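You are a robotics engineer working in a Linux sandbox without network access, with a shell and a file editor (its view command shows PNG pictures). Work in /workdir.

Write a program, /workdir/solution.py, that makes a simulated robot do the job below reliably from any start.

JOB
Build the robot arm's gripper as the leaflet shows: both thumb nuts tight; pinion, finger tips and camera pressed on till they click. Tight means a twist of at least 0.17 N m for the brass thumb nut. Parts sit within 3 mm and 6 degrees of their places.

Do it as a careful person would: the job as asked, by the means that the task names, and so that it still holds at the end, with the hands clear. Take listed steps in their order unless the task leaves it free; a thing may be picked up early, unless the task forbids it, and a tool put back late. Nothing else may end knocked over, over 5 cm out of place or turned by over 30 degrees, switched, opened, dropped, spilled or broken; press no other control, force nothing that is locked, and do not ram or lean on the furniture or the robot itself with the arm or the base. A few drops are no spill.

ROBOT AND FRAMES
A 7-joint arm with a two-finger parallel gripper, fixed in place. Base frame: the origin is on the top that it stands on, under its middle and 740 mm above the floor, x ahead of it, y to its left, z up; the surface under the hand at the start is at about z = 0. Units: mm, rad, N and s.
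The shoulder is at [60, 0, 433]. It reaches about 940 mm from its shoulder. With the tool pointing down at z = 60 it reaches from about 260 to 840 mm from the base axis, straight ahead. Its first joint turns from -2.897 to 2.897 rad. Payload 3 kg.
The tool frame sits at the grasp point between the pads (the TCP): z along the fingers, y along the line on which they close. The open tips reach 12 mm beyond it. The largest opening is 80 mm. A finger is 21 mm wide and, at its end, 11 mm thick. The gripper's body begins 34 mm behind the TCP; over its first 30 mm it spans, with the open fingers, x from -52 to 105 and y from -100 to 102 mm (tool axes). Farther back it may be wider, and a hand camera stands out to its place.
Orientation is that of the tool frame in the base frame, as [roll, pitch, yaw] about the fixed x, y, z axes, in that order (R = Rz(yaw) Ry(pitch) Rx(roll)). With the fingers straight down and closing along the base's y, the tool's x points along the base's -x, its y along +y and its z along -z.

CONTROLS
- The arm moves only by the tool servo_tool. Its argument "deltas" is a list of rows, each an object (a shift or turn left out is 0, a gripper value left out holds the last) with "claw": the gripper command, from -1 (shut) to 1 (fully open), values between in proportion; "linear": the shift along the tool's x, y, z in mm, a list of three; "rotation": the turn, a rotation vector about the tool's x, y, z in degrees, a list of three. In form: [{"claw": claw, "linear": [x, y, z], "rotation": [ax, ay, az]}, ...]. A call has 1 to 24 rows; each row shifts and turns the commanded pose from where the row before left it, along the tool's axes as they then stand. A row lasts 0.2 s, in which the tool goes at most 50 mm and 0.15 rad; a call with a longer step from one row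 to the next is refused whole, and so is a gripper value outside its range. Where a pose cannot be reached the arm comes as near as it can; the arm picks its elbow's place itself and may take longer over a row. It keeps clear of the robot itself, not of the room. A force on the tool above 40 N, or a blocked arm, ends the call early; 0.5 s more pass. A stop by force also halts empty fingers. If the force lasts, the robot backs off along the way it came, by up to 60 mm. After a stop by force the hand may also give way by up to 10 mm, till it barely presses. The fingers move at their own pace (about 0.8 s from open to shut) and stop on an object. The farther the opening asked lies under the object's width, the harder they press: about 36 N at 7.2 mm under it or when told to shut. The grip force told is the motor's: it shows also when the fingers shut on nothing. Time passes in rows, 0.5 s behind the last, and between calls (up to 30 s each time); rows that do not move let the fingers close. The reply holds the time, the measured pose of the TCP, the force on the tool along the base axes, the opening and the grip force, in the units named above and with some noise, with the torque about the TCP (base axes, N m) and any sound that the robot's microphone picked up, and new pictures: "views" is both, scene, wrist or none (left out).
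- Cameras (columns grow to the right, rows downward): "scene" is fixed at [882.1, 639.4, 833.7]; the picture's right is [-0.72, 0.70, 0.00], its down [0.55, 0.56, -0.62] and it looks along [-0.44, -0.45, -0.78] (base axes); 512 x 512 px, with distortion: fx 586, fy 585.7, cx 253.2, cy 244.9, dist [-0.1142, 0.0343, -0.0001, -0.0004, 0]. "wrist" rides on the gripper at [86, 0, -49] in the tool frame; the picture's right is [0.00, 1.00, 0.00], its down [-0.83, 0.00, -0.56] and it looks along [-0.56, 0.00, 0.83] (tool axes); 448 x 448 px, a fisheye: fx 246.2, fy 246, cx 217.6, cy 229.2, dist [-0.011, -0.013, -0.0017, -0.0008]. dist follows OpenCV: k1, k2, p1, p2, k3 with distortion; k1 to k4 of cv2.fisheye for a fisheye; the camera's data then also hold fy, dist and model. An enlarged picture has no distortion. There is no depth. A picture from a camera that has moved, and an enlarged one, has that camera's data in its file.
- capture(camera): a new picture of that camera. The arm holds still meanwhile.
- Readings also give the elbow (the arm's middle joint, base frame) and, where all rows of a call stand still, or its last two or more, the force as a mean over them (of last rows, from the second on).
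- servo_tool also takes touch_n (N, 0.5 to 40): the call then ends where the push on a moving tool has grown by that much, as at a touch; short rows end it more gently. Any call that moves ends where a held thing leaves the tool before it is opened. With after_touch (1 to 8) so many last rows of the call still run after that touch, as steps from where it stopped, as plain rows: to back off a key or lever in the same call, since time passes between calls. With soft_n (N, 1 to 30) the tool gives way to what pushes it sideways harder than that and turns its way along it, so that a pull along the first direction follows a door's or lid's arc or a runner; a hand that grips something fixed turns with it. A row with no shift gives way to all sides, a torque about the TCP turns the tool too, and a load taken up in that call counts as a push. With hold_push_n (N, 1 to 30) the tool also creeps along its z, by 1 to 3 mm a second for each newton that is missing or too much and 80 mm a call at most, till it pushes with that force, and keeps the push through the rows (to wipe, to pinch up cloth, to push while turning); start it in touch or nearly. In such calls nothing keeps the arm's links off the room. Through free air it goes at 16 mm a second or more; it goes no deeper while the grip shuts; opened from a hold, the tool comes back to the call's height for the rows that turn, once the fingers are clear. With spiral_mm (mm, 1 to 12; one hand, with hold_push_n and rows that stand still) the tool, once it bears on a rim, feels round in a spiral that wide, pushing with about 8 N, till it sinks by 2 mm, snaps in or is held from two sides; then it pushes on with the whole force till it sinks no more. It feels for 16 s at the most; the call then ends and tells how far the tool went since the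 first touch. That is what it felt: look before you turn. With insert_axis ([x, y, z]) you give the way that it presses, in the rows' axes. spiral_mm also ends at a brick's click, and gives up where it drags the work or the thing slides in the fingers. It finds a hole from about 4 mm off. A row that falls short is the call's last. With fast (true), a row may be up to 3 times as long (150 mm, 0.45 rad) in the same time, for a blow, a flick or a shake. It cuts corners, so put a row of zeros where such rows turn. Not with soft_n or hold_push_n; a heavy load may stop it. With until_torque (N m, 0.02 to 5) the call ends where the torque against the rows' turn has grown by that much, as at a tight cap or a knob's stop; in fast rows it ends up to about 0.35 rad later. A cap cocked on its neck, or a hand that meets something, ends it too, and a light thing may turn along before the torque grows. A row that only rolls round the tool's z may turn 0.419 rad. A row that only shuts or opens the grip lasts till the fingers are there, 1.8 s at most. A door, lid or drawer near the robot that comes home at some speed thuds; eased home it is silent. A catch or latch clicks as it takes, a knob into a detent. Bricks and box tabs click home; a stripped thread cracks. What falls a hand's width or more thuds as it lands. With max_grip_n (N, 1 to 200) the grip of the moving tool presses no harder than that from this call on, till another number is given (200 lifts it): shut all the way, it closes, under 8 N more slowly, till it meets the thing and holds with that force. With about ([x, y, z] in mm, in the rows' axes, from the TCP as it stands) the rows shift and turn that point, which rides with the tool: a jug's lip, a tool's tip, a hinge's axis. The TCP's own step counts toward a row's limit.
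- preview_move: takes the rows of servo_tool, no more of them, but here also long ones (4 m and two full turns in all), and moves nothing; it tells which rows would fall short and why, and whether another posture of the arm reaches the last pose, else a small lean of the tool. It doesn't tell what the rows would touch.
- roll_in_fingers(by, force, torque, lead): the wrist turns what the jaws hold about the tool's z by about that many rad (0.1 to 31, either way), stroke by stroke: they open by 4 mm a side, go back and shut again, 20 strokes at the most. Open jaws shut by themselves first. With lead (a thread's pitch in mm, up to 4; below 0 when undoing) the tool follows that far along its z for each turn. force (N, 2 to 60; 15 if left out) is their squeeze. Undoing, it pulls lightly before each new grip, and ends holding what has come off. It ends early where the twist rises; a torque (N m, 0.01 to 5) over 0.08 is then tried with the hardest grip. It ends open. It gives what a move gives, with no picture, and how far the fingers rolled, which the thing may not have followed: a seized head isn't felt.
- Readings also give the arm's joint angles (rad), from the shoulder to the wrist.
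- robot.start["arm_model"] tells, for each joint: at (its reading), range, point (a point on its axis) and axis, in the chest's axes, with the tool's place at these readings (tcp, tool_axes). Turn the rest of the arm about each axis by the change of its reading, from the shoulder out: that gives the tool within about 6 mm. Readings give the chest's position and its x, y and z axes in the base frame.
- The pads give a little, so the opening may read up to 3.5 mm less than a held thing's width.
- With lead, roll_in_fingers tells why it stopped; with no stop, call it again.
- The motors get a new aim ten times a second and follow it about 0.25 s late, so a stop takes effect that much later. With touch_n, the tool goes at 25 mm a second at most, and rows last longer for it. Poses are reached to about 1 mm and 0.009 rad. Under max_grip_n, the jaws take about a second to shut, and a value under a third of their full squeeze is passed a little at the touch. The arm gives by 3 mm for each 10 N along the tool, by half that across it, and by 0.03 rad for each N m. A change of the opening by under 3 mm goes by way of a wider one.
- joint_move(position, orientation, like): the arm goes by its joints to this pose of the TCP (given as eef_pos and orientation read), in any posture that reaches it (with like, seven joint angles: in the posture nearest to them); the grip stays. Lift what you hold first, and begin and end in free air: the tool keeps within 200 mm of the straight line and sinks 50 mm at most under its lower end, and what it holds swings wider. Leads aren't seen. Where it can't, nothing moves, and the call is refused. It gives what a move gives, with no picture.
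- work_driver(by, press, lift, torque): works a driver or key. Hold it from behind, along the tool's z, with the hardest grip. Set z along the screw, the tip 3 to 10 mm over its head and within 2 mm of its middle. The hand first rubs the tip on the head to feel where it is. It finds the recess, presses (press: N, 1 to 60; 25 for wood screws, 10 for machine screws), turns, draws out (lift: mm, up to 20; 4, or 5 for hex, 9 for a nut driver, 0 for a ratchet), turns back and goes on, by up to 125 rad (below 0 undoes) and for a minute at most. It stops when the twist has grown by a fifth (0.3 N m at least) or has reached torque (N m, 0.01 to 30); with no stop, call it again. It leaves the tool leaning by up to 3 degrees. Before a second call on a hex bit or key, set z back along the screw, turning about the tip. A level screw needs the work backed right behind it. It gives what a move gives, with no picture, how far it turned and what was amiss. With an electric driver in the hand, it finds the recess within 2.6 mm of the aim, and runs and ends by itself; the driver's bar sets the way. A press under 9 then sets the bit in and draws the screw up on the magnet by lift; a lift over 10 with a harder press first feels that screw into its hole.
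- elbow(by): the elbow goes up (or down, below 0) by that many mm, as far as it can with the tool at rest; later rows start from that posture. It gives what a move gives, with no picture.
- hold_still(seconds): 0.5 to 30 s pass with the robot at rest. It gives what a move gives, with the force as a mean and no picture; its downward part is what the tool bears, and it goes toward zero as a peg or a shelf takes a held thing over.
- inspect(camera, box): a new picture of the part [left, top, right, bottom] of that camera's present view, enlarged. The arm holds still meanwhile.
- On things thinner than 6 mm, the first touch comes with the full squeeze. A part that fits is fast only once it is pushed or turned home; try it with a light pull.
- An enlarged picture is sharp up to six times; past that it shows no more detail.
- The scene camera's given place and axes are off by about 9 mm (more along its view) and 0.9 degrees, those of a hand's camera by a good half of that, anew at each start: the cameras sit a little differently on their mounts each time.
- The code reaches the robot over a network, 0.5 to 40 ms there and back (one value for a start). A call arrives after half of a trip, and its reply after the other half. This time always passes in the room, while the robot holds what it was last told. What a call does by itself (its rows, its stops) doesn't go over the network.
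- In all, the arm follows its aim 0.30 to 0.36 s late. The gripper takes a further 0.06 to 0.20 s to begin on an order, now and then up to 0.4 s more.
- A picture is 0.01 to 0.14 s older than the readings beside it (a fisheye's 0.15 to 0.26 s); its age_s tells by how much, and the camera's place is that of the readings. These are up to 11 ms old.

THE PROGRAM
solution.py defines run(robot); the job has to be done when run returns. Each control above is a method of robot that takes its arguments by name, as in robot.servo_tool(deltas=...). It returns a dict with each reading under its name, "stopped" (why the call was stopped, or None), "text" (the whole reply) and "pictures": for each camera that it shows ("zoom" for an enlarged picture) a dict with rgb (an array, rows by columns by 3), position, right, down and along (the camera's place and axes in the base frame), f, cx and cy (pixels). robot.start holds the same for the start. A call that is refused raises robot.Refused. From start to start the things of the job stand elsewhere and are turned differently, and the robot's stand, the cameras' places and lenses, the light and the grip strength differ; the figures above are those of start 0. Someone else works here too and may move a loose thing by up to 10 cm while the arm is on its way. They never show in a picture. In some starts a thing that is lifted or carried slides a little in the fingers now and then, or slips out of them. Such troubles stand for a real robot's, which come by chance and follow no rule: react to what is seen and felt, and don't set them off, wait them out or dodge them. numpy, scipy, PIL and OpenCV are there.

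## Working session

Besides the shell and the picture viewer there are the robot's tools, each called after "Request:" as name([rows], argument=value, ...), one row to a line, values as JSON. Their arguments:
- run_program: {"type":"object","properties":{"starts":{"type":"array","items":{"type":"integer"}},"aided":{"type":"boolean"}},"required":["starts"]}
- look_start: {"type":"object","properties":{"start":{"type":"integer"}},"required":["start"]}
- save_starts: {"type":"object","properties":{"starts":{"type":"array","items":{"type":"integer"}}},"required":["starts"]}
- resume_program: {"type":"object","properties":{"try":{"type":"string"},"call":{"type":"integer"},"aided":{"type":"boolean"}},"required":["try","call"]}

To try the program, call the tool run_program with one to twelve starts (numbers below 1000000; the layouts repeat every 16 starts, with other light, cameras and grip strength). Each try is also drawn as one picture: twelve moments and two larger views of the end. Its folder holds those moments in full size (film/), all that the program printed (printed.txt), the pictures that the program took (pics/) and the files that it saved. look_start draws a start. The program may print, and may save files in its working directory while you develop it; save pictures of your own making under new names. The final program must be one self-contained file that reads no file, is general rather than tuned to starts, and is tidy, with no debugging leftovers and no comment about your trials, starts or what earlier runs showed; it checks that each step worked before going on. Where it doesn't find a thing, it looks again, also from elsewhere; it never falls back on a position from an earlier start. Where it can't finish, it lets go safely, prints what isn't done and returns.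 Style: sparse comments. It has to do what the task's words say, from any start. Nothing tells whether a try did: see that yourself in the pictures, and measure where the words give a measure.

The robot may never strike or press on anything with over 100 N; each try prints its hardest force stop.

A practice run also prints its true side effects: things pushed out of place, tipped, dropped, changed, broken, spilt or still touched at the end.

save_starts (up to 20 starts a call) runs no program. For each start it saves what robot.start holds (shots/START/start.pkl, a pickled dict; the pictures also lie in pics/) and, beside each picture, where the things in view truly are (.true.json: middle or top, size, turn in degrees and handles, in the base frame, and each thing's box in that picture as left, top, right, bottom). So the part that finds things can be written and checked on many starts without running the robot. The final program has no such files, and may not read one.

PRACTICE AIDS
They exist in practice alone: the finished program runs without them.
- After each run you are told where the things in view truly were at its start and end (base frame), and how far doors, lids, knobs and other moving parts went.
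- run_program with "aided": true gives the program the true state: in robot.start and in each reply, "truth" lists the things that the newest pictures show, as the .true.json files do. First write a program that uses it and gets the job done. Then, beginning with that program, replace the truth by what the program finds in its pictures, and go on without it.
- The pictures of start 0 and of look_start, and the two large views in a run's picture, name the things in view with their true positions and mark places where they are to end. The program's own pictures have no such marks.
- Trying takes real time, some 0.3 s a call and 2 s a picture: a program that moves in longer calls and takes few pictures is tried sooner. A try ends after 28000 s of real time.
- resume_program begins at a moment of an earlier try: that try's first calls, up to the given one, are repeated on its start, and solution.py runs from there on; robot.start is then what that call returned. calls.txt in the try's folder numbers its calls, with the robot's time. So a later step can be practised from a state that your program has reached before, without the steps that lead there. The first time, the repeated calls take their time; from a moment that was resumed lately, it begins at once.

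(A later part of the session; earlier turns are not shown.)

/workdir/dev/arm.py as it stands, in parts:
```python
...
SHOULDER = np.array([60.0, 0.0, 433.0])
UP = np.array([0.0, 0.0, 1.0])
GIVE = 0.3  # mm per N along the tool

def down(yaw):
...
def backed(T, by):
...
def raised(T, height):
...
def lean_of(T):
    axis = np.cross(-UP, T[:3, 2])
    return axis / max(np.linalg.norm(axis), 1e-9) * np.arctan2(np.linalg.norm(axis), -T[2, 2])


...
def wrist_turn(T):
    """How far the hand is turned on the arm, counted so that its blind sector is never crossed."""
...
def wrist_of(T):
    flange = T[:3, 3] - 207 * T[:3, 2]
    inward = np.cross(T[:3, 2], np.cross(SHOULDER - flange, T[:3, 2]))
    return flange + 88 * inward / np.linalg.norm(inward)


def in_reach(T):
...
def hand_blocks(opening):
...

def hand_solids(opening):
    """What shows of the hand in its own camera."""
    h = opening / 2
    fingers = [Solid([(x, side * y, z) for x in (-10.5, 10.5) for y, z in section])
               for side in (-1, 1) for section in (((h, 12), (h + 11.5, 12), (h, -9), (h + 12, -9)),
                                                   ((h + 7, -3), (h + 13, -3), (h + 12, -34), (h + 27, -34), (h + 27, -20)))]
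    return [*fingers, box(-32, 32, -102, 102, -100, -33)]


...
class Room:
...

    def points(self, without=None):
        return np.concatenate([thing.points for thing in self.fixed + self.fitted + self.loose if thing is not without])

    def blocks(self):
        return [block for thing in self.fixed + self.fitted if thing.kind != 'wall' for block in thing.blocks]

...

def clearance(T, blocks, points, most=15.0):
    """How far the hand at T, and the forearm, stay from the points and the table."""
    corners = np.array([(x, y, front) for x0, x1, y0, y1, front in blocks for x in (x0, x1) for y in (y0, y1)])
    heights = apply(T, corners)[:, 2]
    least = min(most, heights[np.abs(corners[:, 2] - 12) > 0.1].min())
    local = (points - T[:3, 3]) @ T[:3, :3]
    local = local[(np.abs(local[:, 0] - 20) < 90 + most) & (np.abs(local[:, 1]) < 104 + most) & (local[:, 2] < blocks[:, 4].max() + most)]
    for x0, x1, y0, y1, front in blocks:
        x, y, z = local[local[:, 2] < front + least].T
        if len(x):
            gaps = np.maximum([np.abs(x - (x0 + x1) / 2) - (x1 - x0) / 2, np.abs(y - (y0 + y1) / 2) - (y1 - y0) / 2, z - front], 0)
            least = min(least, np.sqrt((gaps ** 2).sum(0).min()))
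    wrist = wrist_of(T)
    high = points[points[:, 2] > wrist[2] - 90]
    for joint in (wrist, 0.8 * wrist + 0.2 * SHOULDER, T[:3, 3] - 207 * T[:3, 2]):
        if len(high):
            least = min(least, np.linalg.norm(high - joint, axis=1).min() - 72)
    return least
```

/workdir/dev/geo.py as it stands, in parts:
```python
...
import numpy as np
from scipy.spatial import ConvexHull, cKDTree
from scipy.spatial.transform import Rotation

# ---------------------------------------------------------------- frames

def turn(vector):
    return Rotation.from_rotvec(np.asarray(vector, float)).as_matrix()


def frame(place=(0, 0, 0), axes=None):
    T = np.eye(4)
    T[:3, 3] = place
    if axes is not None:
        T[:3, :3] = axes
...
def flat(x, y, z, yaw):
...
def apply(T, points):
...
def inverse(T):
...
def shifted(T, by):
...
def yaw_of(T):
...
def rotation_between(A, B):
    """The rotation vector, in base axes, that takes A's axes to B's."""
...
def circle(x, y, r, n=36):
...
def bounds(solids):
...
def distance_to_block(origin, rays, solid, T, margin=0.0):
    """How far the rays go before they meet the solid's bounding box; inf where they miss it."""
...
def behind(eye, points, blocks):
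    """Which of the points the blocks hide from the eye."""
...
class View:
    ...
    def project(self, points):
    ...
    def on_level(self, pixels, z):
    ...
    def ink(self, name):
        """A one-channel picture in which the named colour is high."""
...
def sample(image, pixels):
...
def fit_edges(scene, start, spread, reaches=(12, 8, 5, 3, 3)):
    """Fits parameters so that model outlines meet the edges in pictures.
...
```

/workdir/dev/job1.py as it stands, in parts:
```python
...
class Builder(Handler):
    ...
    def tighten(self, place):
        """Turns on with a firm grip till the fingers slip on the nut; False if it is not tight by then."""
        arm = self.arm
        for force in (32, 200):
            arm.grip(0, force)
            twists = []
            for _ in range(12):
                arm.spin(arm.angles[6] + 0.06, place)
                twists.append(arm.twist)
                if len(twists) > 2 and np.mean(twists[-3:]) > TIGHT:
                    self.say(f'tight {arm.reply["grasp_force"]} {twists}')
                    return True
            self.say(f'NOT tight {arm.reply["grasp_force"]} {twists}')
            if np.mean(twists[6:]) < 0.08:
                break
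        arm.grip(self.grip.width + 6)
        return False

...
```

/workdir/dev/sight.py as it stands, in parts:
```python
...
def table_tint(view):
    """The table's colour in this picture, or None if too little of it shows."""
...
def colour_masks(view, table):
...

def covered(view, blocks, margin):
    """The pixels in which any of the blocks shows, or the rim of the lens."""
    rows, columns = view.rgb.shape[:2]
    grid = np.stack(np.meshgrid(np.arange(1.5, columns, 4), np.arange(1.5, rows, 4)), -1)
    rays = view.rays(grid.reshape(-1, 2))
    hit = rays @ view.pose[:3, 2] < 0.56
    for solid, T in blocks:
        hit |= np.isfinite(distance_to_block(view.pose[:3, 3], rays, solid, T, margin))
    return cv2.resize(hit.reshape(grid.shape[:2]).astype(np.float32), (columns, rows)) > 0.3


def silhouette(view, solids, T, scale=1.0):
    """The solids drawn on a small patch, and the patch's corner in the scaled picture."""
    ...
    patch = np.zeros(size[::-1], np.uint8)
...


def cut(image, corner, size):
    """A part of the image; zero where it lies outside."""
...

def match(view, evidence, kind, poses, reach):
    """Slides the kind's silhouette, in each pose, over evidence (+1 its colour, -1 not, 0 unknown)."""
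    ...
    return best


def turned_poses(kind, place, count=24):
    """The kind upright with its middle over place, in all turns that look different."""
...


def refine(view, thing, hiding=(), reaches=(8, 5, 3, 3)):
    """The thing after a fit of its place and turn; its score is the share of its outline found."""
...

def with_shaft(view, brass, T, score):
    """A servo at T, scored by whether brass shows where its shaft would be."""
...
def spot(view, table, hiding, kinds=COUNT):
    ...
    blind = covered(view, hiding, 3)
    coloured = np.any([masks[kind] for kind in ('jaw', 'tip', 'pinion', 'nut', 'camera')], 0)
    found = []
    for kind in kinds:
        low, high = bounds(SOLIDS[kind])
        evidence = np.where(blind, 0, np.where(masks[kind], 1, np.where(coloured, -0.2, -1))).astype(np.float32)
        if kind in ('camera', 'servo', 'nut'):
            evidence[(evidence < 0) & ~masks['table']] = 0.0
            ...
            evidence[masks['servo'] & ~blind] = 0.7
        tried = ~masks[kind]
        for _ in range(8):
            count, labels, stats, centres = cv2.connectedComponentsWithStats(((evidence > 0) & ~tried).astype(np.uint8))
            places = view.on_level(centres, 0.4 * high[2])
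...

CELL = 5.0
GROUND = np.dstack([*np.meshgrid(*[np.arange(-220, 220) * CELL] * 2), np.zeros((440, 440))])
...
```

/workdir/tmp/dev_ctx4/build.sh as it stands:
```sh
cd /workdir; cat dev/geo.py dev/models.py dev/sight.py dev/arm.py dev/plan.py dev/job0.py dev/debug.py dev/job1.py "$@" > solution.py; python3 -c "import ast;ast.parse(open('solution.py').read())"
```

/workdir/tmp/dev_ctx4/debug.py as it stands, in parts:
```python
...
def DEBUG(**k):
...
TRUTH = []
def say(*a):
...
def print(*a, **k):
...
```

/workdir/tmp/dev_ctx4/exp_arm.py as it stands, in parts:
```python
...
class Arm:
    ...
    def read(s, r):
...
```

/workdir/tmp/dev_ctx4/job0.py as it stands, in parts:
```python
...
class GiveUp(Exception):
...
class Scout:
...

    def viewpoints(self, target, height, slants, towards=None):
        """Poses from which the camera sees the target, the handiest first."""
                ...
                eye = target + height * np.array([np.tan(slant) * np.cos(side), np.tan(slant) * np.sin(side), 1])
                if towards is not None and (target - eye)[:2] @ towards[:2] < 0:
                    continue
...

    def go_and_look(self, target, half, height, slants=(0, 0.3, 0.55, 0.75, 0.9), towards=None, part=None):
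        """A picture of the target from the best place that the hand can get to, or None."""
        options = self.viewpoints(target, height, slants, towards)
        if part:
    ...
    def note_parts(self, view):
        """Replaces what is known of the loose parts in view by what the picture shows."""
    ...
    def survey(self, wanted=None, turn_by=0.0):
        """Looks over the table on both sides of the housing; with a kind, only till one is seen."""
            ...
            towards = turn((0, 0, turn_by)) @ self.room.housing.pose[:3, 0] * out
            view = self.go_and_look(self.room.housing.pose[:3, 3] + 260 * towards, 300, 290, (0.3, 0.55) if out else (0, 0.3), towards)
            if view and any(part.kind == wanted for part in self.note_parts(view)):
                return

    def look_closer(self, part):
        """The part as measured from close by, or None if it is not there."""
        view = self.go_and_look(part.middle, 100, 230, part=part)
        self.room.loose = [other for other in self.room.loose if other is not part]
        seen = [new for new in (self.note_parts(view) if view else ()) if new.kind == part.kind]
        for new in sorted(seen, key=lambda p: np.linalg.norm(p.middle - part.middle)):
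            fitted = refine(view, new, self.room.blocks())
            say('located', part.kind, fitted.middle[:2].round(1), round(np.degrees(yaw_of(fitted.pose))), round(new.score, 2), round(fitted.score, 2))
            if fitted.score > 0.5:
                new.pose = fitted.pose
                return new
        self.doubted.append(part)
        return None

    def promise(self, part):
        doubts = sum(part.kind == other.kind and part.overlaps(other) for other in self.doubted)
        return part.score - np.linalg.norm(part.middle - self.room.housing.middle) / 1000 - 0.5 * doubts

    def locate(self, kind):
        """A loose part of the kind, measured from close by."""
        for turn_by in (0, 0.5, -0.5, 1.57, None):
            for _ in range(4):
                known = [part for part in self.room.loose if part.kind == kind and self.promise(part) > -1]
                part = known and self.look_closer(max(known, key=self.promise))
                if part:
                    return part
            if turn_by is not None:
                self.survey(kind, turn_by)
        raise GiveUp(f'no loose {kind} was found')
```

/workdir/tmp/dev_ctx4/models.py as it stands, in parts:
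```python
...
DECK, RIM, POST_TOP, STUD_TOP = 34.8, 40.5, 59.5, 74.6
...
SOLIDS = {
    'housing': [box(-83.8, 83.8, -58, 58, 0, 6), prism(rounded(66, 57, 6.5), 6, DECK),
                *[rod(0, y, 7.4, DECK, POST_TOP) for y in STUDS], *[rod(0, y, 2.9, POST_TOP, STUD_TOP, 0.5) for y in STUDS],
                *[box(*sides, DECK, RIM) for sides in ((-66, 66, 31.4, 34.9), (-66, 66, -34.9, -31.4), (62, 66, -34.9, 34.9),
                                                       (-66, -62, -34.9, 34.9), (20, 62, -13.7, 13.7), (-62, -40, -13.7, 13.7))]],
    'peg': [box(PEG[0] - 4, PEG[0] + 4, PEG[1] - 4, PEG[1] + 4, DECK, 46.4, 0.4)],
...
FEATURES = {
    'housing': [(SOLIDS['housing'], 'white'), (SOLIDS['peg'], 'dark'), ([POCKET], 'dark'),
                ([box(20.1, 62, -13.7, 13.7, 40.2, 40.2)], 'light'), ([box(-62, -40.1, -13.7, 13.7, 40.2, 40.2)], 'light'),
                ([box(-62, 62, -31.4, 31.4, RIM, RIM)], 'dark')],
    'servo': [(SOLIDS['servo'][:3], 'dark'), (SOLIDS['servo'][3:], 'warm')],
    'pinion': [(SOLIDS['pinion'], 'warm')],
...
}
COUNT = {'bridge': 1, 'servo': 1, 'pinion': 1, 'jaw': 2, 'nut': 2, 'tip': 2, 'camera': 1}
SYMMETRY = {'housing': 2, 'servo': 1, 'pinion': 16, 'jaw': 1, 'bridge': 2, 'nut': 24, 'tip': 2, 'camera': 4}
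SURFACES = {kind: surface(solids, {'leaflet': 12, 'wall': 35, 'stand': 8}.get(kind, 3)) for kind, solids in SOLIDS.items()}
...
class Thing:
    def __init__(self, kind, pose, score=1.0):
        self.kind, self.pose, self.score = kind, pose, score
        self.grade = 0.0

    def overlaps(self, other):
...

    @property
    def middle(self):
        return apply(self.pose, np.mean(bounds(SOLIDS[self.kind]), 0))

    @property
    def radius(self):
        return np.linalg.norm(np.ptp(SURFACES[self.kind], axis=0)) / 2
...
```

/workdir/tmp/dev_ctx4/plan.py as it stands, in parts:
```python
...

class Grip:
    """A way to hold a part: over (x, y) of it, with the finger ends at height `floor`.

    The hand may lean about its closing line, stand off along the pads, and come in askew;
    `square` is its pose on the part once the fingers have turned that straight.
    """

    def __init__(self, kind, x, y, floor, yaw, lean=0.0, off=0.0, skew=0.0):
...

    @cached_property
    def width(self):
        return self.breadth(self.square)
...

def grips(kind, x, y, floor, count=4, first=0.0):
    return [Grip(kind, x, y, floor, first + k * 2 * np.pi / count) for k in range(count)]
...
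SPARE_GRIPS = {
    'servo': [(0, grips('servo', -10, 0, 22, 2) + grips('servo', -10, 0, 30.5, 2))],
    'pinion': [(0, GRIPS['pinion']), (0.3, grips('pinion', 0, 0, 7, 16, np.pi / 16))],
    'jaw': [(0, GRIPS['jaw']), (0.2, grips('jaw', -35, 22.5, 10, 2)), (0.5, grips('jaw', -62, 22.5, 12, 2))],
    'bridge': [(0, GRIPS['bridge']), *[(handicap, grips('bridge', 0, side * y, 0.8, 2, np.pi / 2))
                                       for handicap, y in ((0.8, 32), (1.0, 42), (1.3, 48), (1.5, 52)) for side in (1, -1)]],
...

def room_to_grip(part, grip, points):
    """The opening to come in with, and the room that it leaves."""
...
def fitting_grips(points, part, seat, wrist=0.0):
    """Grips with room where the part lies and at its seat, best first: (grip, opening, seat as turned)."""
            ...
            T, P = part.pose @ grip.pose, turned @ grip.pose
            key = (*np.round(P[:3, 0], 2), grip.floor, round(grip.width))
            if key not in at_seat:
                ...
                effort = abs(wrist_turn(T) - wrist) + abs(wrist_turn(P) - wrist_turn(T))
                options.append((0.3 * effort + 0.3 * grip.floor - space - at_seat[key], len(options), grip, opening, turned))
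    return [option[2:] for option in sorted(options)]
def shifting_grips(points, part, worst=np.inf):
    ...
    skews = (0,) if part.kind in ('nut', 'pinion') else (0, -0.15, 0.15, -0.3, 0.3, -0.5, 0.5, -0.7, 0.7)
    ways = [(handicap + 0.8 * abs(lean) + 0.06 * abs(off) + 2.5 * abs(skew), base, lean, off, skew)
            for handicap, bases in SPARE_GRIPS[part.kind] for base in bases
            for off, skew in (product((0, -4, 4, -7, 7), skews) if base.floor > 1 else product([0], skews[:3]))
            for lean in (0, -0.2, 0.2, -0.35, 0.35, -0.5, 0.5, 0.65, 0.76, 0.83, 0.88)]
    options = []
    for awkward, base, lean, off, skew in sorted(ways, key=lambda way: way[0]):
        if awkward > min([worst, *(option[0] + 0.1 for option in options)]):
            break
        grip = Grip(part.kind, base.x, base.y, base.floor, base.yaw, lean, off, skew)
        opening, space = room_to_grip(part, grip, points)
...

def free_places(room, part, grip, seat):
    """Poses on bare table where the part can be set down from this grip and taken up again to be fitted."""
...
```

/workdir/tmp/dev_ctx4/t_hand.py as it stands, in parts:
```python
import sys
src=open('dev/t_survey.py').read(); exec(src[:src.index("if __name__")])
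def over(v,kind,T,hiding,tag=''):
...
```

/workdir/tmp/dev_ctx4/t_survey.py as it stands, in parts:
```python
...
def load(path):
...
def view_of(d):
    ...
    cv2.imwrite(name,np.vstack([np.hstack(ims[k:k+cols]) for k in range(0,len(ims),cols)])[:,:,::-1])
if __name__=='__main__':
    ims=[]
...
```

```bash
cd /workdir; python3 - <<'EOF'
p='dev/sight.py'; s=open(p).read()
new='''def find_slide(view, held):
    """How a held part has moved since it showed at that pose in the tool frame, and the share of its outline found.

    The pads leave it little freedom but to sink and to swing about their closing line.
    """
    sinking = -view.tool[2, :3] * (1, 0, 1)

    def slide(x):
        return frame(x[0] * sinking + (x[1], x[2], 0), turn((0, x[3], 0)))

    def attempt(sunk, reaches):
        x, matched, _ = fit_edges(lambda x: [(view, view.tool @ slide(x) @ held.pose, FEATURES[held.kind], ())],
                                  (sunk, 0, 0, 0), (3, 0.4, 0.2, 0.05), reaches)
        return slide(x), matched

    options = [attempt(0, (3, 3)), *[attempt(sunk, (14, 9, 6, 4, 3)) for sunk in (0, 3, 6, 9)]]
    return max(options, key=lambda option: option[1] + 0.1 * (option is options[0]))


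'''
s=s.replace("def with_shaft(",new+"def with_shaft("); open(p,'w').write(s)
EOF
cat > dev/t_slide.py <<'EOF'
import sys
src=open('dev/t_survey.py').read(); exec(src[:src.index("if __name__")])
np.set_printoptions(precision=2)
for path in sys.argv[1:]:
    ref=None; prev=None
    for i,d in enumerate(load(path)):
        if 'inhand' in d:
            v=view_of(d['inhand']); kind=d['held'][0]; x=d['x']
            if prev!='inhand': ref=Thing(kind,frame(x[:3],turn(x[3:]))@d['held'][1])
            else:
                S,m=find_slide(v,ref); moved=np.linalg.norm(apply(S,ref.points)-ref.points,axis=1).max()
                print(f'{i}{kind[:3]} {moved:.1f} {m:.2f}', *((S[:3,3].round(1),rotation_between(np.eye(4),S)[1].round(3)) if moved>1 else ()), end=' | ')
        prev='inhand' if 'inhand' in d else None
    print('\n')
EOF
python3 dev/t_slide.py runs/033_start{16,21,26}/log.pkl runs/029_start{2,9}/log.pkl
```

```text
7ser 0.2 0.99 | 12pin 0.1 0.97 | 17jaw 0.2 0.98 | 22jaw 0.3 0.99 | 26jaw 0.3 0.68 | 31bri 0.6 0.99 | 35bri 0.2 0.71 | 40nut 0.1 0.93 | 45nut 0.4 0.85 | 49nut 0.2 0.93 | 54tip 0.1 1.00 | 65tip 0.2 1.00 | 69tip 0.0 1.00 | 74cam 0.4 0.90 | 75cam 0.3 0.79 | 79cam 0.2 0.64 | 

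6tip 6.0 1.00 [-1.   0.1  3.8] 0.144 | 10ser 6.2 0.69 [0.1 0.  4.5] 0.046 | 11ser 5.3 0.77 [ 0.2 -0.1  3.7] 0.043 | 12ser 4.6 0.66 [ 0.1 -0.1  3.1] 0.038 | 13ser 4.1 0.62 [ 0.1 -0.1  3.5] 0.016 | 17ser 0.2 0.85 | 22pin 0.1 0.96 | 27jaw 0.1 0.98 | 33jaw 2.3 0.70 [-0.   0.   1.2] -0.028 | 38bri 1.9 0.93 [ 0.5 -0.  -0.5] -0.025 | 46bri 0.2 0.73 | 51nut 0.1 0.83 | 52nut 0.0 0.00 | 

7ser 0.8 0.85 | 16pin 0.2 0.99 | 23jaw 6.0 0.98 [-0.1 -0.   0.6] -0.064 | 28jaw 0.1 0.77 | 33bri 0.3 0.14 | 37bri 0.2 0.69 | 38bri 4.1 0.64 [ 0.  -0.   3.9] -0.01 | 43nut 0.2 0.98 | 48nut 0.1 0.91 | 53tip 0.1 1.00 | 57tip 0.1 0.98 | 62tip 0.0 0.92 | 66tip 0.0 0.65 | 67tip 0.0 0.63 | 72cam 0.2 0.82 | 76cam 0.1 0.85 | 

7ser 0.1 0.90 | 11ser 0.2 0.99 | 16pin 0.9 0.92 | 21jaw 1.0 0.91 [0. 0. 0.] 0.012 | 26jaw 0.2 1.00 | 31bri 0.3 0.85 | 36nut 0.1 0.84 | 41nut 0.2 0.86 | 46tip 0.1 1.00 | 51tip 0.2 0.90 | 56cam 0.2 0.53 | 57cam 0.1 0.58 | 

7ser 0.2 0.99 | 12pin 0.1 0.98 | 17jaw 0.0 0.98 | 22jaw 0.2 0.99 | 26jaw 0.1 0.75 | 31bri 0.2 0.73 | 36nut 0.0 0.96 | 41nut 0.0 0.88 | 46tip 0.2 1.00 | 51tip 0.0 1.00 | 56cam 0.2 0.80 | 57cam 0.3 0.78 | 
```

```bash
cd /workdir; sed 's/^src=/SHOW=1;src=/; s/^np.set_printoptions(precision=2)/s=open("dev\/sight.py").read(); s=s[s.index("def find_slide"):s.index("def with_shaft")]; exec(s.replace("    return max(options","    if max(o[1] for o in options)>options[0][1]+0.04: print(\\"\\\\n\\",[(o[0][2,3].round(1).item(),round(float(o[1]),2)) for o in options])\\n    return max(options"))/' dev/t_slide.py > tmp/x.py; python3 tmp/x.py runs/033_start{16,21,26}/log.pkl runs/029_start{2,9}/log.pkl | grep -A1 "^ \[" | grep -v "^--" | cut -c1-75 | paste - - 
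```

```text
 [(0.2, 0.14), (-3.6, 0.31), (3.8, 1.0), (3.9, 1.0), (4.0, 1.0)]	6tip 6.0 1.00 [-1.   0.1  3.8] 0.144 | 
 [(-0.2, 0.52), (1.1, 0.52), (4.5, 0.69), (5.4, 0.67), (6.3, 0.61)]	10ser 6.2 0.69 [0.1 0.  4.5] 0.046 | 
 [(1.0, 0.5), (3.7, 0.77), (3.9, 0.74), (4.1, 0.73), (4.5, 0.68)]	11ser 5.3 0.77 [ 0.2 -0.1  3.7] 0.043 | 
 [(0.7, 0.45), (3.1, 0.66), (3.4, 0.64), (3.7, 0.63), (9.3, 0.39)]	12ser 4.6 0.66 [ 0.1 -0.1  3.1] 0.038 | 
 [(0.4, 0.35), (3.2, 0.62), (3.5, 0.62), (3.9, 0.6), (4.3, 0.58)]	13ser 4.1 0.62 [ 0.1 -0.1  3.5] 0.016 | 17ser 0.2 0.85 | 22pin 0.1 0.96 | 2
 [(0.0, 0.91), (0.4, 0.91), (0.8, 0.94), (1.1, 0.97), (1.1, 0.93)]	21jaw 1.0 0.91 [0. 0. 0.] 0.012 | 26jaw 0.2 1.00 | 31bri 0.3 0.85 | 36nut 0
```

```bash
cd /workdir; python3 - <<'EOF'
p='dev/sight.py'; s=open(p).read()
old=s[s.index("    def attempt(sunk, reaches):"):s.index("def with_shaft")]
new='''    def attempt(sunk, freedom, reaches):
        x, matched, _ = fit_edges(lambda x: [(view, view.tool @ slide(x) @ held.pose, FEATURES[held.kind], ())],
                                  (sunk, 0, 0, 0), freedom * np.array([3, 0.4, 0.2, 0.05]), reaches)
        return slide(x), matched

    unmoved = attempt(0, 0.01, (3,))
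    moved = max((attempt(sunk, 1, (14, 9, 6, 4, 3)) for sunk in (0, 3, 6, 9)), key=lambda option: option[1])
    return moved if moved[1] > unmoved[1] + 0.12 else unmoved


'''
s=s.replace(old,new); open(p,'w').write(s)
EOF
sed 's/^src=/SHOW=1;src=/; s/^np.set_printoptions(precision=2)/s=open("dev\/sight.py").read(); s=s[s.index("def find_slide"):s.index("def with_shaft")]; exec(s.replace("    return moved if","    if moved[1]>unmoved[1]+0.04: print(\\"\\\\n [\\",round(unmoved[1],2),round(moved[1],2),moved[0][:3,3].round(1))\\n    return moved if"))/' dev/t_slide.py > tmp/x.py; python3 tmp/x.py runs/033_start{16,21,26}/log.pkl runs/029_start{2,9}/log.pkl | grep -A1 "^ \[" | grep -v "^--" | cut -c1-45 | paste - - 
```

```text
 [ 0.86 0.93 [-0.  -0.   0.1]	40nut 0.0 0.86 | 
 [ 0.82 0.88 [ 0.  -0.  -0.2]	45nut 0.0 0.82 | 
 [ 0.86 0.94 [-0.  -0.   0.1]	49nut 0.0 0.86 | 54tip 0.0 1.00 | 65tip 0.0 1
 [ 0.07 1.0 [-1.   0.1  3.8]	6tip 6.0 1.00 [-1.   0.1  3.8] 0.144 | 
 [ 0.47 0.69 [0.1 0.  4.5]	10ser 6.2 0.69 [0.1 0.  4.5] 0.046 | 
 [ 0.37 0.77 [ 0.2 -0.1  3.7]	11ser 5.3 0.77 [ 0.2 -0.1  3.7] 0.043 | 
 [ 0.41 0.66 [ 0.1 -0.1  3.1]	12ser 4.6 0.66 [ 0.1 -0.1  3.1] 0.038 | 
 [ 0.28 0.62 [ 0.1 -0.1  3.5]	13ser 4.1 0.62 [ 0.1 -0.1  3.5] 0.016 | 
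 [ 0.8 0.86 [ 0.  -0.  -0.3]	17ser 0.0 0.80 | 22pin 0.0 0.96 | 27jaw 0.0 0
 [ 0.54 0.69 [-0.   0.   1.2]	33jaw 2.3 0.69 [-0.   0.   1.2] -0.028 | 
 [ 0.77 0.94 [ 0.5 -0.  -0.6]	38bri 1.9 0.94 [ 0.5 -0.  -0.6] -0.025 | 46br
 [ 0.81 0.86 [ 0.  -0.   0.8]	7ser 0.0 0.81 | 16pin 0.0 0.99 | 
 [ 0.47 0.99 [-0.1 -0.   0.8]	23jaw 6.1 0.99 [-0.1 -0.   0.8] -0.063 | 28ja
 [ 0.05 0.63 [ 0.  -0.   3.9]	38bri 4.1 0.63 [ 0.  -0.   3.9] -0.01 | 
 [ 0.9 0.98 [ 0.  -0.   0.1]	43nut 0.0 0.90 | 48nut 0.0 0.91 | 53tip 0.0 1
 [ 0.78 0.91 [0.2 0.  0.3]	16pin 0.9 0.91 | 21jaw 0.0 1.00 | 26jaw 0.0 1
 [ 0.81 0.87 [-0.   0.   0.1]	41nut 0.0 0.81 | 46tip 0.0 1.00 | 51tip 0.0 0
```

```bash
cd /workdir; python3 - <<'EOF'
import re
# ---- geo
p='dev/geo.py'; s=open(p).read()
s=s.replace("from scipy.spatial import ConvexHull, cKDTree","from scipy import ndimage\nfrom scipy.spatial import ConvexHull, cKDTree")
s=s.replace('''# ---------------------------------------------------------------- frames

''','''# ---------------------------------------------------------------- frames

UP = np.array([0.0, 0.0, 1.0])


def unit(vector):
    return vector / max(np.linalg.norm(vector), 1e-9)


''')
open(p,'w').write(s)
p='dev/arm.py'; s=open(p).read()
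s=s.replace("UP = np.array([0.0, 0.0, 1.0])\n","").replace("return axis / max(np.linalg.norm(axis), 1e-9) * np","return unit(axis) * np").replace("88 * inward / np.linalg.norm(inward)","88 * unit(inward)")
s=s.replace('''def clearance(T, blocks, points, most=15.0):
    """How far the hand at T, and the forearm, stay from the points and the table."""
    corners = np.array([(x, y, front) for x0, x1, y0, y1, front in blocks for x in (x0, x1) for y in (y0, y1)])
    heights = apply(T, corners)[:, 2]
    least = min(most, heights[np.abs(corners[:, 2] - 12) > 0.1].min())
''','''def clearance(T, blocks, points, most=15.0):
    """How far the hand at T, and the forearm, stay from the points and, but for the finger ends, from the table."""
    least = min(most, apply(T, corners_of(blocks[blocks[:, 4] < 12]))[:, 2].min())
''')
s=s.replace('''def hand_solids(opening):''','''def corners_of(blocks):
    return np.array([(x, y, front) for x0, x1, y0, y1, front in blocks for x in (x0, x1) for y in (y0, y1)])


def hand_solids(opening):''')
s=s.replace('''    def points(self, without=None):
        return np.concatenate([thing.points for thing in self.fixed + self.fitted + self.loose if thing is not without])
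''','''    def things(self, without=None):
        return [thing for thing in self.fixed + self.fitted + self.loose if thing is not without]

    def points(self, without=None):
        return np.concatenate([thing.points for thing in self.things(without)])
''')
open(p,'w').write(s)
# ---- models
p='dev/models.py'; s=open(p).read()
s=s.replace('''    def __init__(self, kind, pose, score=1.0):
        self.kind, self.pose, self.score = kind, pose, score
''','''    def __init__(self, kind, pose, score=1.0, disturbed=False):
        self.kind, self.pose, self.score, self.disturbed = kind, pose, score, disturbed
''')
s=s.replace('''    @property
    def radius(self):''','''    @property
    def tilt(self):
        return np.arccos(np.clip(self.pose[2, 2], -1, 1))

    @property
    def radius(self):''')
open(p,'w').write(s)
# ---- sight
p='dev/sight.py'; s=open(p).read()
old=s[s.index("def covered("):s.index("def silhouette(")]
new='''def evidence_for(kind, masks):
    """+1 where the picture has the kind's colour, below 0 where the kind cannot be, 0 where it does not tell."""
    coloured = np.any([masks[other] for other in ('jaw', 'tip', 'pinion', 'nut', 'camera')], 0)
    evidence = np.where(masks[kind], 1, np.where(coloured, -0.2, -1)).astype(np.float32)
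    if kind in ('camera', 'servo', 'nut'):
        evidence[(evidence < 0) & ~masks['table']] = 0
    if kind == 'camera':
        evidence[evidence < 0] = -0.4
        evidence[masks['servo']] = 0.7
    return evidence


def covered(view, blocks, margin, nearer=1e6):
    """The pixels in which any of the blocks shows, or the rim of the lens."""
    rows, columns = view.rgb.shape[:2]
    grid = np.stack(np.meshgrid(np.arange(1.5, columns, 4), np.arange(1.5, rows, 4)), -1)
    rays = view.rays(grid.reshape(-1, 2))
    hit = rays @ view.pose[:3, 2] < 0.56
    for solid, T in blocks:
        hit |= distance_to_block(view.pose[:3, 3], rays, solid, T, margin) < nearer
    return cv2.resize(hit.reshape(grid.shape[:2]).astype(np.float32), (columns, rows)) > 0.3


'''
s=s.replace(old,new)
old=s[s.index("def match("):s.index("def turned_poses(")]
new='''class Stencil:
    """Slides a kind's silhouette over the evidence near a place."""

    def __init__(self, view, evidence, kind, place):
        self.view, self.kind = view, kind
        self.per_mm = np.linalg.norm(np.diff(view.project([place, place + view.pose[:3, 0]]), axis=0))
        self.scale = scale = min(1.0, 55 / (np.linalg.norm(np.subtract(*bounds(SOLIDS[kind]))) * self.per_mm))
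        self.small = cv2.warpAffine(cv2.GaussianBlur(evidence, (0, 0), 0.4 / scale), np.float32([[scale, 0, 0], [0, scale, 0]]),
                                    tuple(int(n * scale) + 1 for n in evidence.shape[::-1]))

    def slide(self, T, reach):
        """The best score within reach, and the shift in pixels that gives it."""
        slack = int(reach * self.per_mm * self.scale) + 2
        patch, corner = silhouette(self.view, SOLIDS[self.kind], T, self.scale)
        ring = cv2.dilate(patch, np.ones((7, 7), np.uint8)) - patch
        near = cut(self.small, corner - slack, np.array(patch.shape[::-1]) + 2 * slack)
        score = (cv2.matchTemplate(near, patch.astype(np.float32), cv2.TM_CCORR)
                 - cv2.matchTemplate(np.maximum(near, 0), ring.astype(np.float32), cv2.TM_CCORR)) / max(patch.sum(), 1)
        _, top, _, at = cv2.minMaxLoc(score)
        return top, (np.array(at) - slack) / self.scale


def match(view, evidence, kind, poses, reach):
    """The kind in that one of the poses, shifted on the level, whose silhouette fits the evidence best."""
    stencil = Stencil(view, evidence, kind, Thing(kind, poses[0]).middle)
    score, shift, T = max(((*stencil.slide(T, reach), T) for T in poses), key=lambda option: option[0])
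    middle = Thing(kind, T).middle
    return Thing(kind, shifted(T, view.on_level(view.project(middle) + shift, middle[2])[0] - middle), score)


'''
s=s.replace(old,new)
old=s[s.index("    coloured = np.any([masks[kind] for kind in"):s.index("        tried = ~masks[kind]")]
new='''    found = []
    for kind in kinds:
        low, high = bounds(SOLIDS[kind])
        evidence = evidence_for(kind, masks) * ~blind
'''
s=s.replace(old,new).replace("        for _ in range(8):\n            count, labels","        for _ in range(12):\n            count, labels")
new='''def all_turns(kind):
    """Orientations some 22 degrees apart, without those that look alike."""
    sector = 2 * np.pi / SYMMETRY[kind] - 0.05
    ups = [up for up in product((-1, -0.4, 0, 0.4, 1), repeat=3)
           if np.abs(up).max() == 1 and np.arctan2(up[1], up[0]) % (2 * np.pi) < sector]
    tilts = [turn(unit(np.cross(up, UP) + (1e-6, 0, 0)) * np.arccos(unit(np.array(up))[2])) for up in ups]
    return [turn((0, 0, k * np.pi / 8)) @ tilt for tilt in tilts for k in range(16)]


def lumps(views, evidences, place, hiding):
    """The middles of the spaces near place that the pictures show filled, the largest first."""
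    cells = np.moveaxis(np.mgrid[-96:97:4, -96:97:4, 2:120:4], 0, -1) + np.r_[place[:2], 0]
    points, votes = cells.reshape(-1, 3), []
    for view, evidence in zip(views, evidences):
        vote = sample(np.pad(evidence, 1), view.project(points).reshape(len(cells), -1, 2) + 1).ravel()
        votes.append(vote * ~behind(view.pose[:3, 3], points, hiding))
    filled = ((np.array(votes) > 0.4).sum(0) > 1) & (np.min(votes, 0) > -0.3)
    labels, count = ndimage.label(filled.reshape(cells.shape[:3]))
    sizes = np.bincount(labels.ravel())[1:]
    return [cells[labels == i + 1].mean(0) for i in np.argsort(-sizes) if sizes[i] > 20]


def socket_shown(view, thing):
    """From 1 if the picture shows the part's socket where it would be, to -1 if it should but does not."""
    if thing.kind not in SOCKETS or -thing.pose[:3, 2] @ unit(view.pose[:3, 3] - thing.pose[:3, 3]) < 0.3:
        return 0.0
    hx, hy, z = SOCKETS[thing.kind]
    inner, outer = (sample(view.ink('light'), view.project(apply(thing.pose, np.c_[ring, np.full(36, z)]))[None])
                    for ring in (circle(0, 0, 0.6) * (hx, hy), circle(0, 0, 1) * (hx + 2.5, hy + 2.5)))
    return np.clip((0.85 - inner.mean() / outer.mean()) / 0.12, -1, 1)


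def fit_lying(views, evidences, kind, place, hiding):
    """The kind near place, turned in whatever way fits the pictures best."""
    stencils = []
    for view, evidence in zip(views, evidences):
        hidden = covered(view, hiding, 1, np.linalg.norm(view.pose[:3, 3] - place) - 10)
        stencils.append(Stencil(view, np.where(hidden, np.maximum(evidence, 0), evidence), kind, place))
    centre = SURFACES[kind].mean(0)

    def placed(axes, place, reach):
        scores, shifts = zip(*[stencil.slide(frame(place - axes @ centre, axes), reach) for stencil in stencils])
        rays = [view.rays(view.project(place) + shift)[0] for view, shift in zip(views, shifts)]
        across = [(np.eye(3) - np.outer(ray, ray)) * max(score, 0.01) for ray, score in zip(rays, scores)]
        return np.mean(scores), axes, np.linalg.solve(sum(across), sum(A @ view.pose[:3, 3] for A, view in zip(across, views)))

    def polished(axes, place):
        for step in (0.2, 0.12, 0.07):
            _, axes, place = max((placed(turn(step * np.array(way)) @ axes, place, 3) for way in product((0, -1, 1), repeat=3)),
                                 key=lambda option: option[0])

        def pose(x):
            return frame(place + x[:3], turn(x[3:]) @ axes) @ frame(-centre)
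        x, matched, _ = fit_edges(lambda x: [(view, pose(x), OUTLINES[kind], hiding) for view in views], np.zeros(6),
                                  (2, 2, 2, 0.12, 0.12, 0.12), (8, 5, 3, 3))
        thing = Thing(kind, pose(x))
        thing.score = (matched + np.mean([stencil.slide(thing.pose, 0)[0] for stencil in stencils])) / 2
        return thing

    starts = []
    for _, axes, middle in sorted((placed(axes, place, 10) for axes in all_turns(kind)), key=lambda option: -option[0])[:60]:
        alike = 2 if SYMMETRY[kind] > 2 else [0, 2]
        if len(starts) < 8 and all(np.abs((axes.T @ other)[alike, alike]).min() < 0.88 or axes[:, 2] @ other[:, 2] < 0 for other, _ in starts):
            starts.append((axes, middle))
    things = [polished(*start) for start in starts]
    DEBUG(options=things)
    return max(things, key=lambda thing: thing.score + 0.05 * sum(socket_shown(view, thing) for view in views) + 0.02 * (thing.tilt < 0.12))


def find_lying(views, table, kind, place, others):
    """The part of the kind near place, however and on whatever it lies; None if there is none."""
    dark = ('servo', 'bridge', 'camera', 'peg', 'stand')
    alike = [block for thing in others if thing.kind in (kind, 'leaflet') or {kind, thing.kind} <= set(dark) for block in thing.blocks]
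    hiding = [block for thing in others if thing.kind != 'wall' for block in thing.blocks]
    evidences = []
    for view in views:
        tint = table_tint(view)
        evidences.append(evidence_for(kind, colour_masks(view, table if tint is None else tint)) * ~covered(view, alike + view.hand, 2))
    for middle in lumps(views, evidences, place, hiding)[:3]:
        thing = fit_lying(views, evidences, kind, middle, hiding)
        if thing.score > 0.45:
            return thing
    return None


'''
s=s.replace("CELL = 5.0",new+"CELL = 5.0")
open(p,'w').write(s)
p='dev/models.py'; s=open(p).read()
s=s.replace("COUNT = {","OUTLINES = {kind: features[:1] if kind in ('bridge', 'nut') else features for kind, features in FEATURES.items()}\nSOCKETS = {'tip': (2.9, 5, 0), 'pinion': (3, 3, 1)}\nCOUNT = {")
open(p,'w').write(s)

# ---- plan
p='dev/plan.py'; s=open(p).read()
old=s[s.index("class Grip:"):s.index("    @cached_property\n    def width")]
new='''class Grip:
    """A way to hold a part: the hand's pose on it as it comes in, and once the fingers have turned it square."""

    def __init__(self, kind, pose, square):
        self.kind, self.pose, self.square = kind, pose, square

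'''
s=s.replace(old,new)
old=s[s.index("def grips("):s.index("def room_to_grip")]
new='''def upright_grip(kind, x, y, floor, yaw, lean=0.0, off=0.0, skew=0.0):
    """A grip over (x, y) of a standing part, with the finger ends at height `floor`.

    The hand may lean about its closing line, stand off along the pads, and come in askew.
    """
    hand = frame((off, 0, floor + 5 * np.cos(lean) + 10.5 * abs(np.sin(lean))), down(0) @ turn((0, lean, 0)))
    return Grip(kind, *[backed(flat(x, y, 0, a) @ hand, 7) for a in (yaw + skew, yaw)])


def round_about(x, y, floor, count=4, first=0.0):
    return [(x, y, floor, first + k * 2 * np.pi / count) for k in range(count)]


HOLDS = {
    'servo': round_about(-18, 0, 30.5, 2),
    'pinion': round_about(0, 0, 2.2, 16, np.pi / 16),
    'jaw': round_about(0, 0, 26.5),
    'bridge': round_about(0, 0, 6),
    'nut': round_about(0, 0, 3, 24),
    'tip': round_about(0, 0, 7) + round_about(0, 0, 14),
    'camera': round_about(0, 0, 10) + round_about(0, 0, 14.5),
}
# Holds that do for moving a part aside, each list with its handicap.
SPARE_HOLDS = {
    'servo': [(0, round_about(-10, 0, 22, 2) + round_about(-10, 0, 30.5, 2))],
    'pinion': [(0, HOLDS['pinion']), (0.3, round_about(0, 0, 7, 16, np.pi / 16))],
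    'jaw': [(0, HOLDS['jaw']), (0.2, round_about(-35, 22.5, 10, 2)), (0.5, round_about(-62, 22.5, 12, 2))],
    'bridge': [(0, HOLDS['bridge']), *[(handicap, round_about(0, side * y, 0.8, 2, np.pi / 2))
                                       for handicap, y in ((0.8, 32), (1.0, 42), (1.3, 48), (1.5, 52)) for side in (1, -1)]],
    'nut': [(0, round_about(0, 0, 4, 12)), (0.15, round_about(0, 0, 8, 12))],
    'tip': [(0, round_about(0, 0, 7)), (0.1, round_about(0, 0, 14))],
    'camera': [(0, round_about(0, 0, 8)), (0.1, round_about(0, 0, 14))],
}
GRIPS = {kind: [upright_grip(kind, *hold) for hold in holds] for kind, holds in HOLDS.items()}


'''
s=s.replace(old,new)
s=s.replace("key = (*np.round(P[:3, 0], 2), grip.floor, round(grip.width))","key = (*np.round(P[:3, 0], 2), round(P[2, 3]), round(grip.width))").replace("0.3 * grip.floor","0.3 * grip.pose[2, 3]")
s=s.replace('''abs(skew), base, lean, off, skew)
            for handicap, bases in SPARE_GRIPS[part.kind] for base in bases
            for off, skew in (product((0, -4, 4, -7, 7), skews) if base.floor > 1 else''','''abs(skew), hold, lean, off, skew)
            for handicap, holds in SPARE_HOLDS[part.kind] for hold in holds
            for off, skew in (product((0, -4, 4, -7, 7), skews) if hold[2] > 1 else''')
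s=s.replace("for awkward, base, lean, off, skew in sorted","for awkward, hold, lean, off, skew in sorted").replace("grip = Grip(part.kind, base.x, base.y, base.floor, base.yaw, lean, off, skew)","grip = upright_grip(part.kind, *hold, lean, off, skew); grip.note = (hold[:3], lean, off, skew)")
old=s[s.index("def free_places"):]
new='''def pinches(kind, axes):
    """Where a hand with these axes gets a fair hold on the part: (its pose there, the pads' contact, width)."""
    local = SURFACES[kind] @ axes
    low, high = local.min(0), local.max(0)
    for x, z in product(np.arange(low[0] - 4, high[0] + 4, 2.5), np.arange(low[2] - 8, high[2] - 5, 2)):
        across, along = np.abs(local[:, 0] - x), local[:, 2] - z
        between, pads = local[(across < 12.5) & (along < 13.5)], local[(across < 10) & (along < 11.5) & (along > -8)]
        if len(pads) > 8 and between[:, 2].min() - z > -25:
            left, right = between[:, 1].min(), between[:, 1].max()
            sides = [pads[np.abs(pads[:, 1] - y) < 1][:, ::2] for y in (left, right)]
            contact = min(map(len, sides))
            if contact > 3 and right - left < 56 and np.linalg.norm(sides[0].mean(0) - sides[1].mean(0)) < 5:
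                yield frame(axes @ (x, (left + right) / 2, z), axes), contact, right - left


def righting_grips(points, part, top=UP):
    """Grips that turn a toppled part toward upright, best first: (grip, opening, how it is then put down)."""
    up, shape = part.pose[2, :3], SURFACES[part.kind]
    round_part = part.kind in ('nut', 'pinion') and abs(up[2]) < 0.98
    lines = np.array([unit(np.cross(UP, up))] if round_part else np.eye(3)[:2])
    leans = np.arange(-0.55, 0.91, 0.05)
    hands = down(0) @ turn(np.outer(leans, (0, 1, 0)))
    corners = corners_of(hand_blocks(50))
    lowest = (hands[:, 2] @ corners.T).min(1)
    ways = []
    for line in (line for line in (*lines, *-lines) if abs(line @ up) < 0.6):
        ahead = unit(np.cross(up, line))
        level = turn(-ahead * np.arcsin(line @ up))
        for lean in leans[1::2]:
            axes = np.c_[ahead, line, np.cross(ahead, line)] @ turn((0, lean, 0))
            tilts = np.arccos(np.clip(hands[:, 2] @ axes.T @ top, -1, 1))
            for square, contact, width in pinches(part.kind, axes):
                depths = (hands[:, 2] @ apply(inverse(square), shape).T).min(1)
                costs = np.where(lowest > depths + 1.5, np.maximum(tilts, 0.1) + 0.1 * np.abs(leans), np.inf)
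                k = np.argmin(costs)
                cost = costs[k] + 0.1 * abs(lean) + 2 / contact + 0.002 * np.linalg.norm(square[:3, 3] - shape.mean(0))
                lie = frame((0, 0, -depths[k]), hands[k]) @ inverse(square)
                poses = [square] if abs(line @ up) < 0.05 else [square, frame(square[:3, 3], level @ axes)]
                for extra, pose in enumerate(poses):
                    if cost < 4 and apply(part.pose @ pose, corners_of(hand_blocks(width + 14)))[:, 2].min() > 1.5:
                        ways.append((cost + extra * abs(line @ up), len(ways), Grip(part.kind, pose, square), lie))
    chosen = []
    for cost, _, grip, lie in sorted(ways):
        if all(np.linalg.norm(rotation_between(grip.pose, other.pose)) > 0.15 for other, _, _ in chosen):
            opening, space = room_to_grip(part, grip, points)
            if space > 0:
                grip.note = (round(cost, 2), 'lean', np.linalg.norm(lean_of(part.pose @ grip.pose)).round(2), 'left', np.arccos(min(lie[2, :3] @ top, 1)).round(2))
                chosen.append((grip, opening, flat(0, 0, 0, yaw_of(part.pose @ grip.pose)) @ lie))
                yield chosen[-1]


def free_places(room, part, grip, seat, lie=None):
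    """Poses on bare table where the part can be put down from this grip: as in lie, or else ready to be fitted."""
    points, ready = room.points(without=part), lie is None
    lie = flat(0, 0, 0, yaw_of(part.pose)) if ready else lie
    lie = shifted(lie, Thing(part.kind, lie).middle * (-1, -1, 0))
    bare = cv2.distanceTransform(room.bare.astype(np.uint8), cv2.DIST_L2, 5) * CELL
    places = GROUND[::5, ::5][bare[::5, ::5] > 35]
    out = np.linalg.norm(places[:, :2] - SHOULDER[:2], axis=1)
    places = places[(out > 300) & (out < 660) & (np.linalg.norm(places[:, :2] - room.housing.pose[:2, 3], axis=1) > 150)]
    others = cKDTree(points[:, :2])
    effort = (np.linalg.norm(places - part.middle, axis=1) + 0.5 * np.linalg.norm(places - seat[:3, 3], axis=1)
              - 3 * np.minimum(others.query(places[:, :2])[0], 60 + part.radius))
    start = wrist_turn(part.pose @ grip.square)
    for place in places[np.argsort(effort)][:150]:
        for spin in (0, 0.5, -0.5, 1, -1, 1.6, -1.6, 2.3, -2.3, 3.1):
            there = Thing(part.kind, flat(*place, spin) @ lie)
            foot = there.points[::10, :2]
            T = there.pose @ grip.square
            if (sample(bare, foot[None] / CELL + len(bare) / 2).min() > 25 and others.query(foot)[0].min() > 25
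                    and in_reach(T) and in_reach(backed(T, 80)) and in_reach(raised(T, 100)) and abs(wrist_turn(T) - start) < 3.5
                    and clearance(T, hand_blocks(grip.width + 14), points) > (2.5 if ready else 1)
                    and (not ready or fitting_grips(points, there, seat))):
                yield there.pose
                break
'''
s=s.replace(old,new)
open(p,'w').write(s)

# ---- job0
p='dev/job0.py'; s=open(p).read()
s=s.replace("def viewpoints(self, target, height, slants, towards=None):","def viewpoints(self, target, height, slants, suits):")
s=s.replace("if towards is not None and (target - eye)[:2] @ towards[:2] < 0:","if not suits(unit(target - eye)):")
s=s.replace("slants=(0, 0.3, 0.55, 0.75, 0.9), towards=None, part=None):","slants=(0, 0.3, 0.55, 0.75, 0.9), suits=lambda way: True, part=None):").replace("self.viewpoints(target, height, slants, towards)","self.viewpoints(target, height, slants, suits)")
s=s.replace("300, 290, (0.3, 0.55) if out else (0, 0.3), towards)","300, 290,\n                                    (0.3, 0.55) if out else (0, 0.3), lambda way: way @ towards >= 0)")
old=s[s.index("    def look_closer"):]
new='''    def look_closer(self, part):
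        """The part as measured from close by, or None if it does not stand there."""
        view = self.go_and_look(part.middle, 100, 230, part=part)
        self.room.forget(part)
        seen = [new for new in (self.note_parts(view) if view else ()) if new.kind == part.kind]
        for new in sorted(seen, key=lambda p: np.linalg.norm(p.middle - part.middle)):
            fitted = refine(view, new, self.room.blocks())
            say('located', part.kind, fitted.middle[:2].round(1), round(np.degrees(yaw_of(fitted.pose))), round(new.score, 2), round(fitted.score, 2))
            if fitted.score > (0.6 if part.kind in ('servo', 'bridge') else 0.8):
                new.pose = fitted.pose
                return new
        return None

    def examine(self, part):
        """The part as measured from several sides, however it lies, or None if it is not there."""
        place, views = part.middle, []
        for _ in range(3):
            ways = [unit(place - view.pose[:3, 3]) for view in views]
            view = self.go_and_look(place, 85, 160, (0.55, 0.75, 0.3), lambda way: all(way @ other < 0.78 for other in ways), part)
            views += [view] if view else []
        self.room.loose = [other for other in self.room.loose if other.kind != part.kind or np.linalg.norm(other.middle - place) > 30]
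        DEBUG(examine=views, part=part, others=self.room.things(), table=self.table, truth=list(TRUTH))
        found = len(views) > 1 and find_lying(views, self.table, part.kind, place, self.room.things())
        if not found:
            say('examined', part.kind, 'nothing', len(views))
            return None
        say('examined', part.kind, found.middle.round(1), 'tilt', round(np.degrees(found.tilt)), 'low', found.points[:, 2].min().round(1), round(found.score, 2), len(views), near_truth(found.middle))
        if found.tilt < 0.12:
            found.pose = flat(*found.pose[:3, 3], yaw_of(found.pose))
        if found.points[:, 2].min() < 3:
            found.pose = shifted(found.pose, -UP * (found.pose[2, 3] if found.tilt < 0.12 else found.points[:, 2].min()))
        self.room.loose = [other for other in self.room.loose if not other.overlaps(found)] + [found]
        return found

    def promise(self, part):
        doubts = sum(part.kind == other.kind and part.overlaps(other) for other in self.doubted)
        return part.score + part.disturbed - np.linalg.norm(part.middle - self.room.housing.middle) / 1000 - 0.7 * doubts

    def locate(self, kind):
        """A loose part of the kind, measured from close by."""
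        for turn_by in (0, 0.5, -0.5, 1.57, None):
            for _ in range(4):
                known = [part for part in self.room.loose if part.kind == kind and self.promise(part) > -1]
                if known:
                    guess = max(known, key=self.promise)
                    part = not guess.disturbed and self.look_closer(guess) or self.examine(guess)
                    if part:
                        return part
                    self.doubted.append(guess)
            if turn_by is not None:
                self.survey(kind, turn_by)
        part = self.examine(Thing(kind, shifted(self.room.housing.pose, RIM * UP)))
        if not part:
            raise GiveUp(f'no loose {kind} was found')
        return part
'''
s=s.replace(old,new)
open(p,'w').write(s)
p='dev/arm.py'; s=open(p).read()
s=s.replace('''    def blocks(self):
        return [block for thing in self.fixed''','''    def forget(self, part):
        self.loose = [other for other in self.loose if other is not part]

    def blocks(self):
        return [block for thing in self.fixed''')
open(p,'w').write(s)
p='dev/debug.py'; s=open(p).read()
s+='''
def near_truth(place):
    t = sorted(TRUTH, key=lambda t: np.linalg.norm(np.array(t['centre']) - place))[:1]
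    return [(t[0]['name'].split()[-1], t[0]['centre'], t[0]['yaw'], t[0].get('tilt'))] if t else []
'''
open(p,'w').write(s)
EOF
```

```text
(no output)
```

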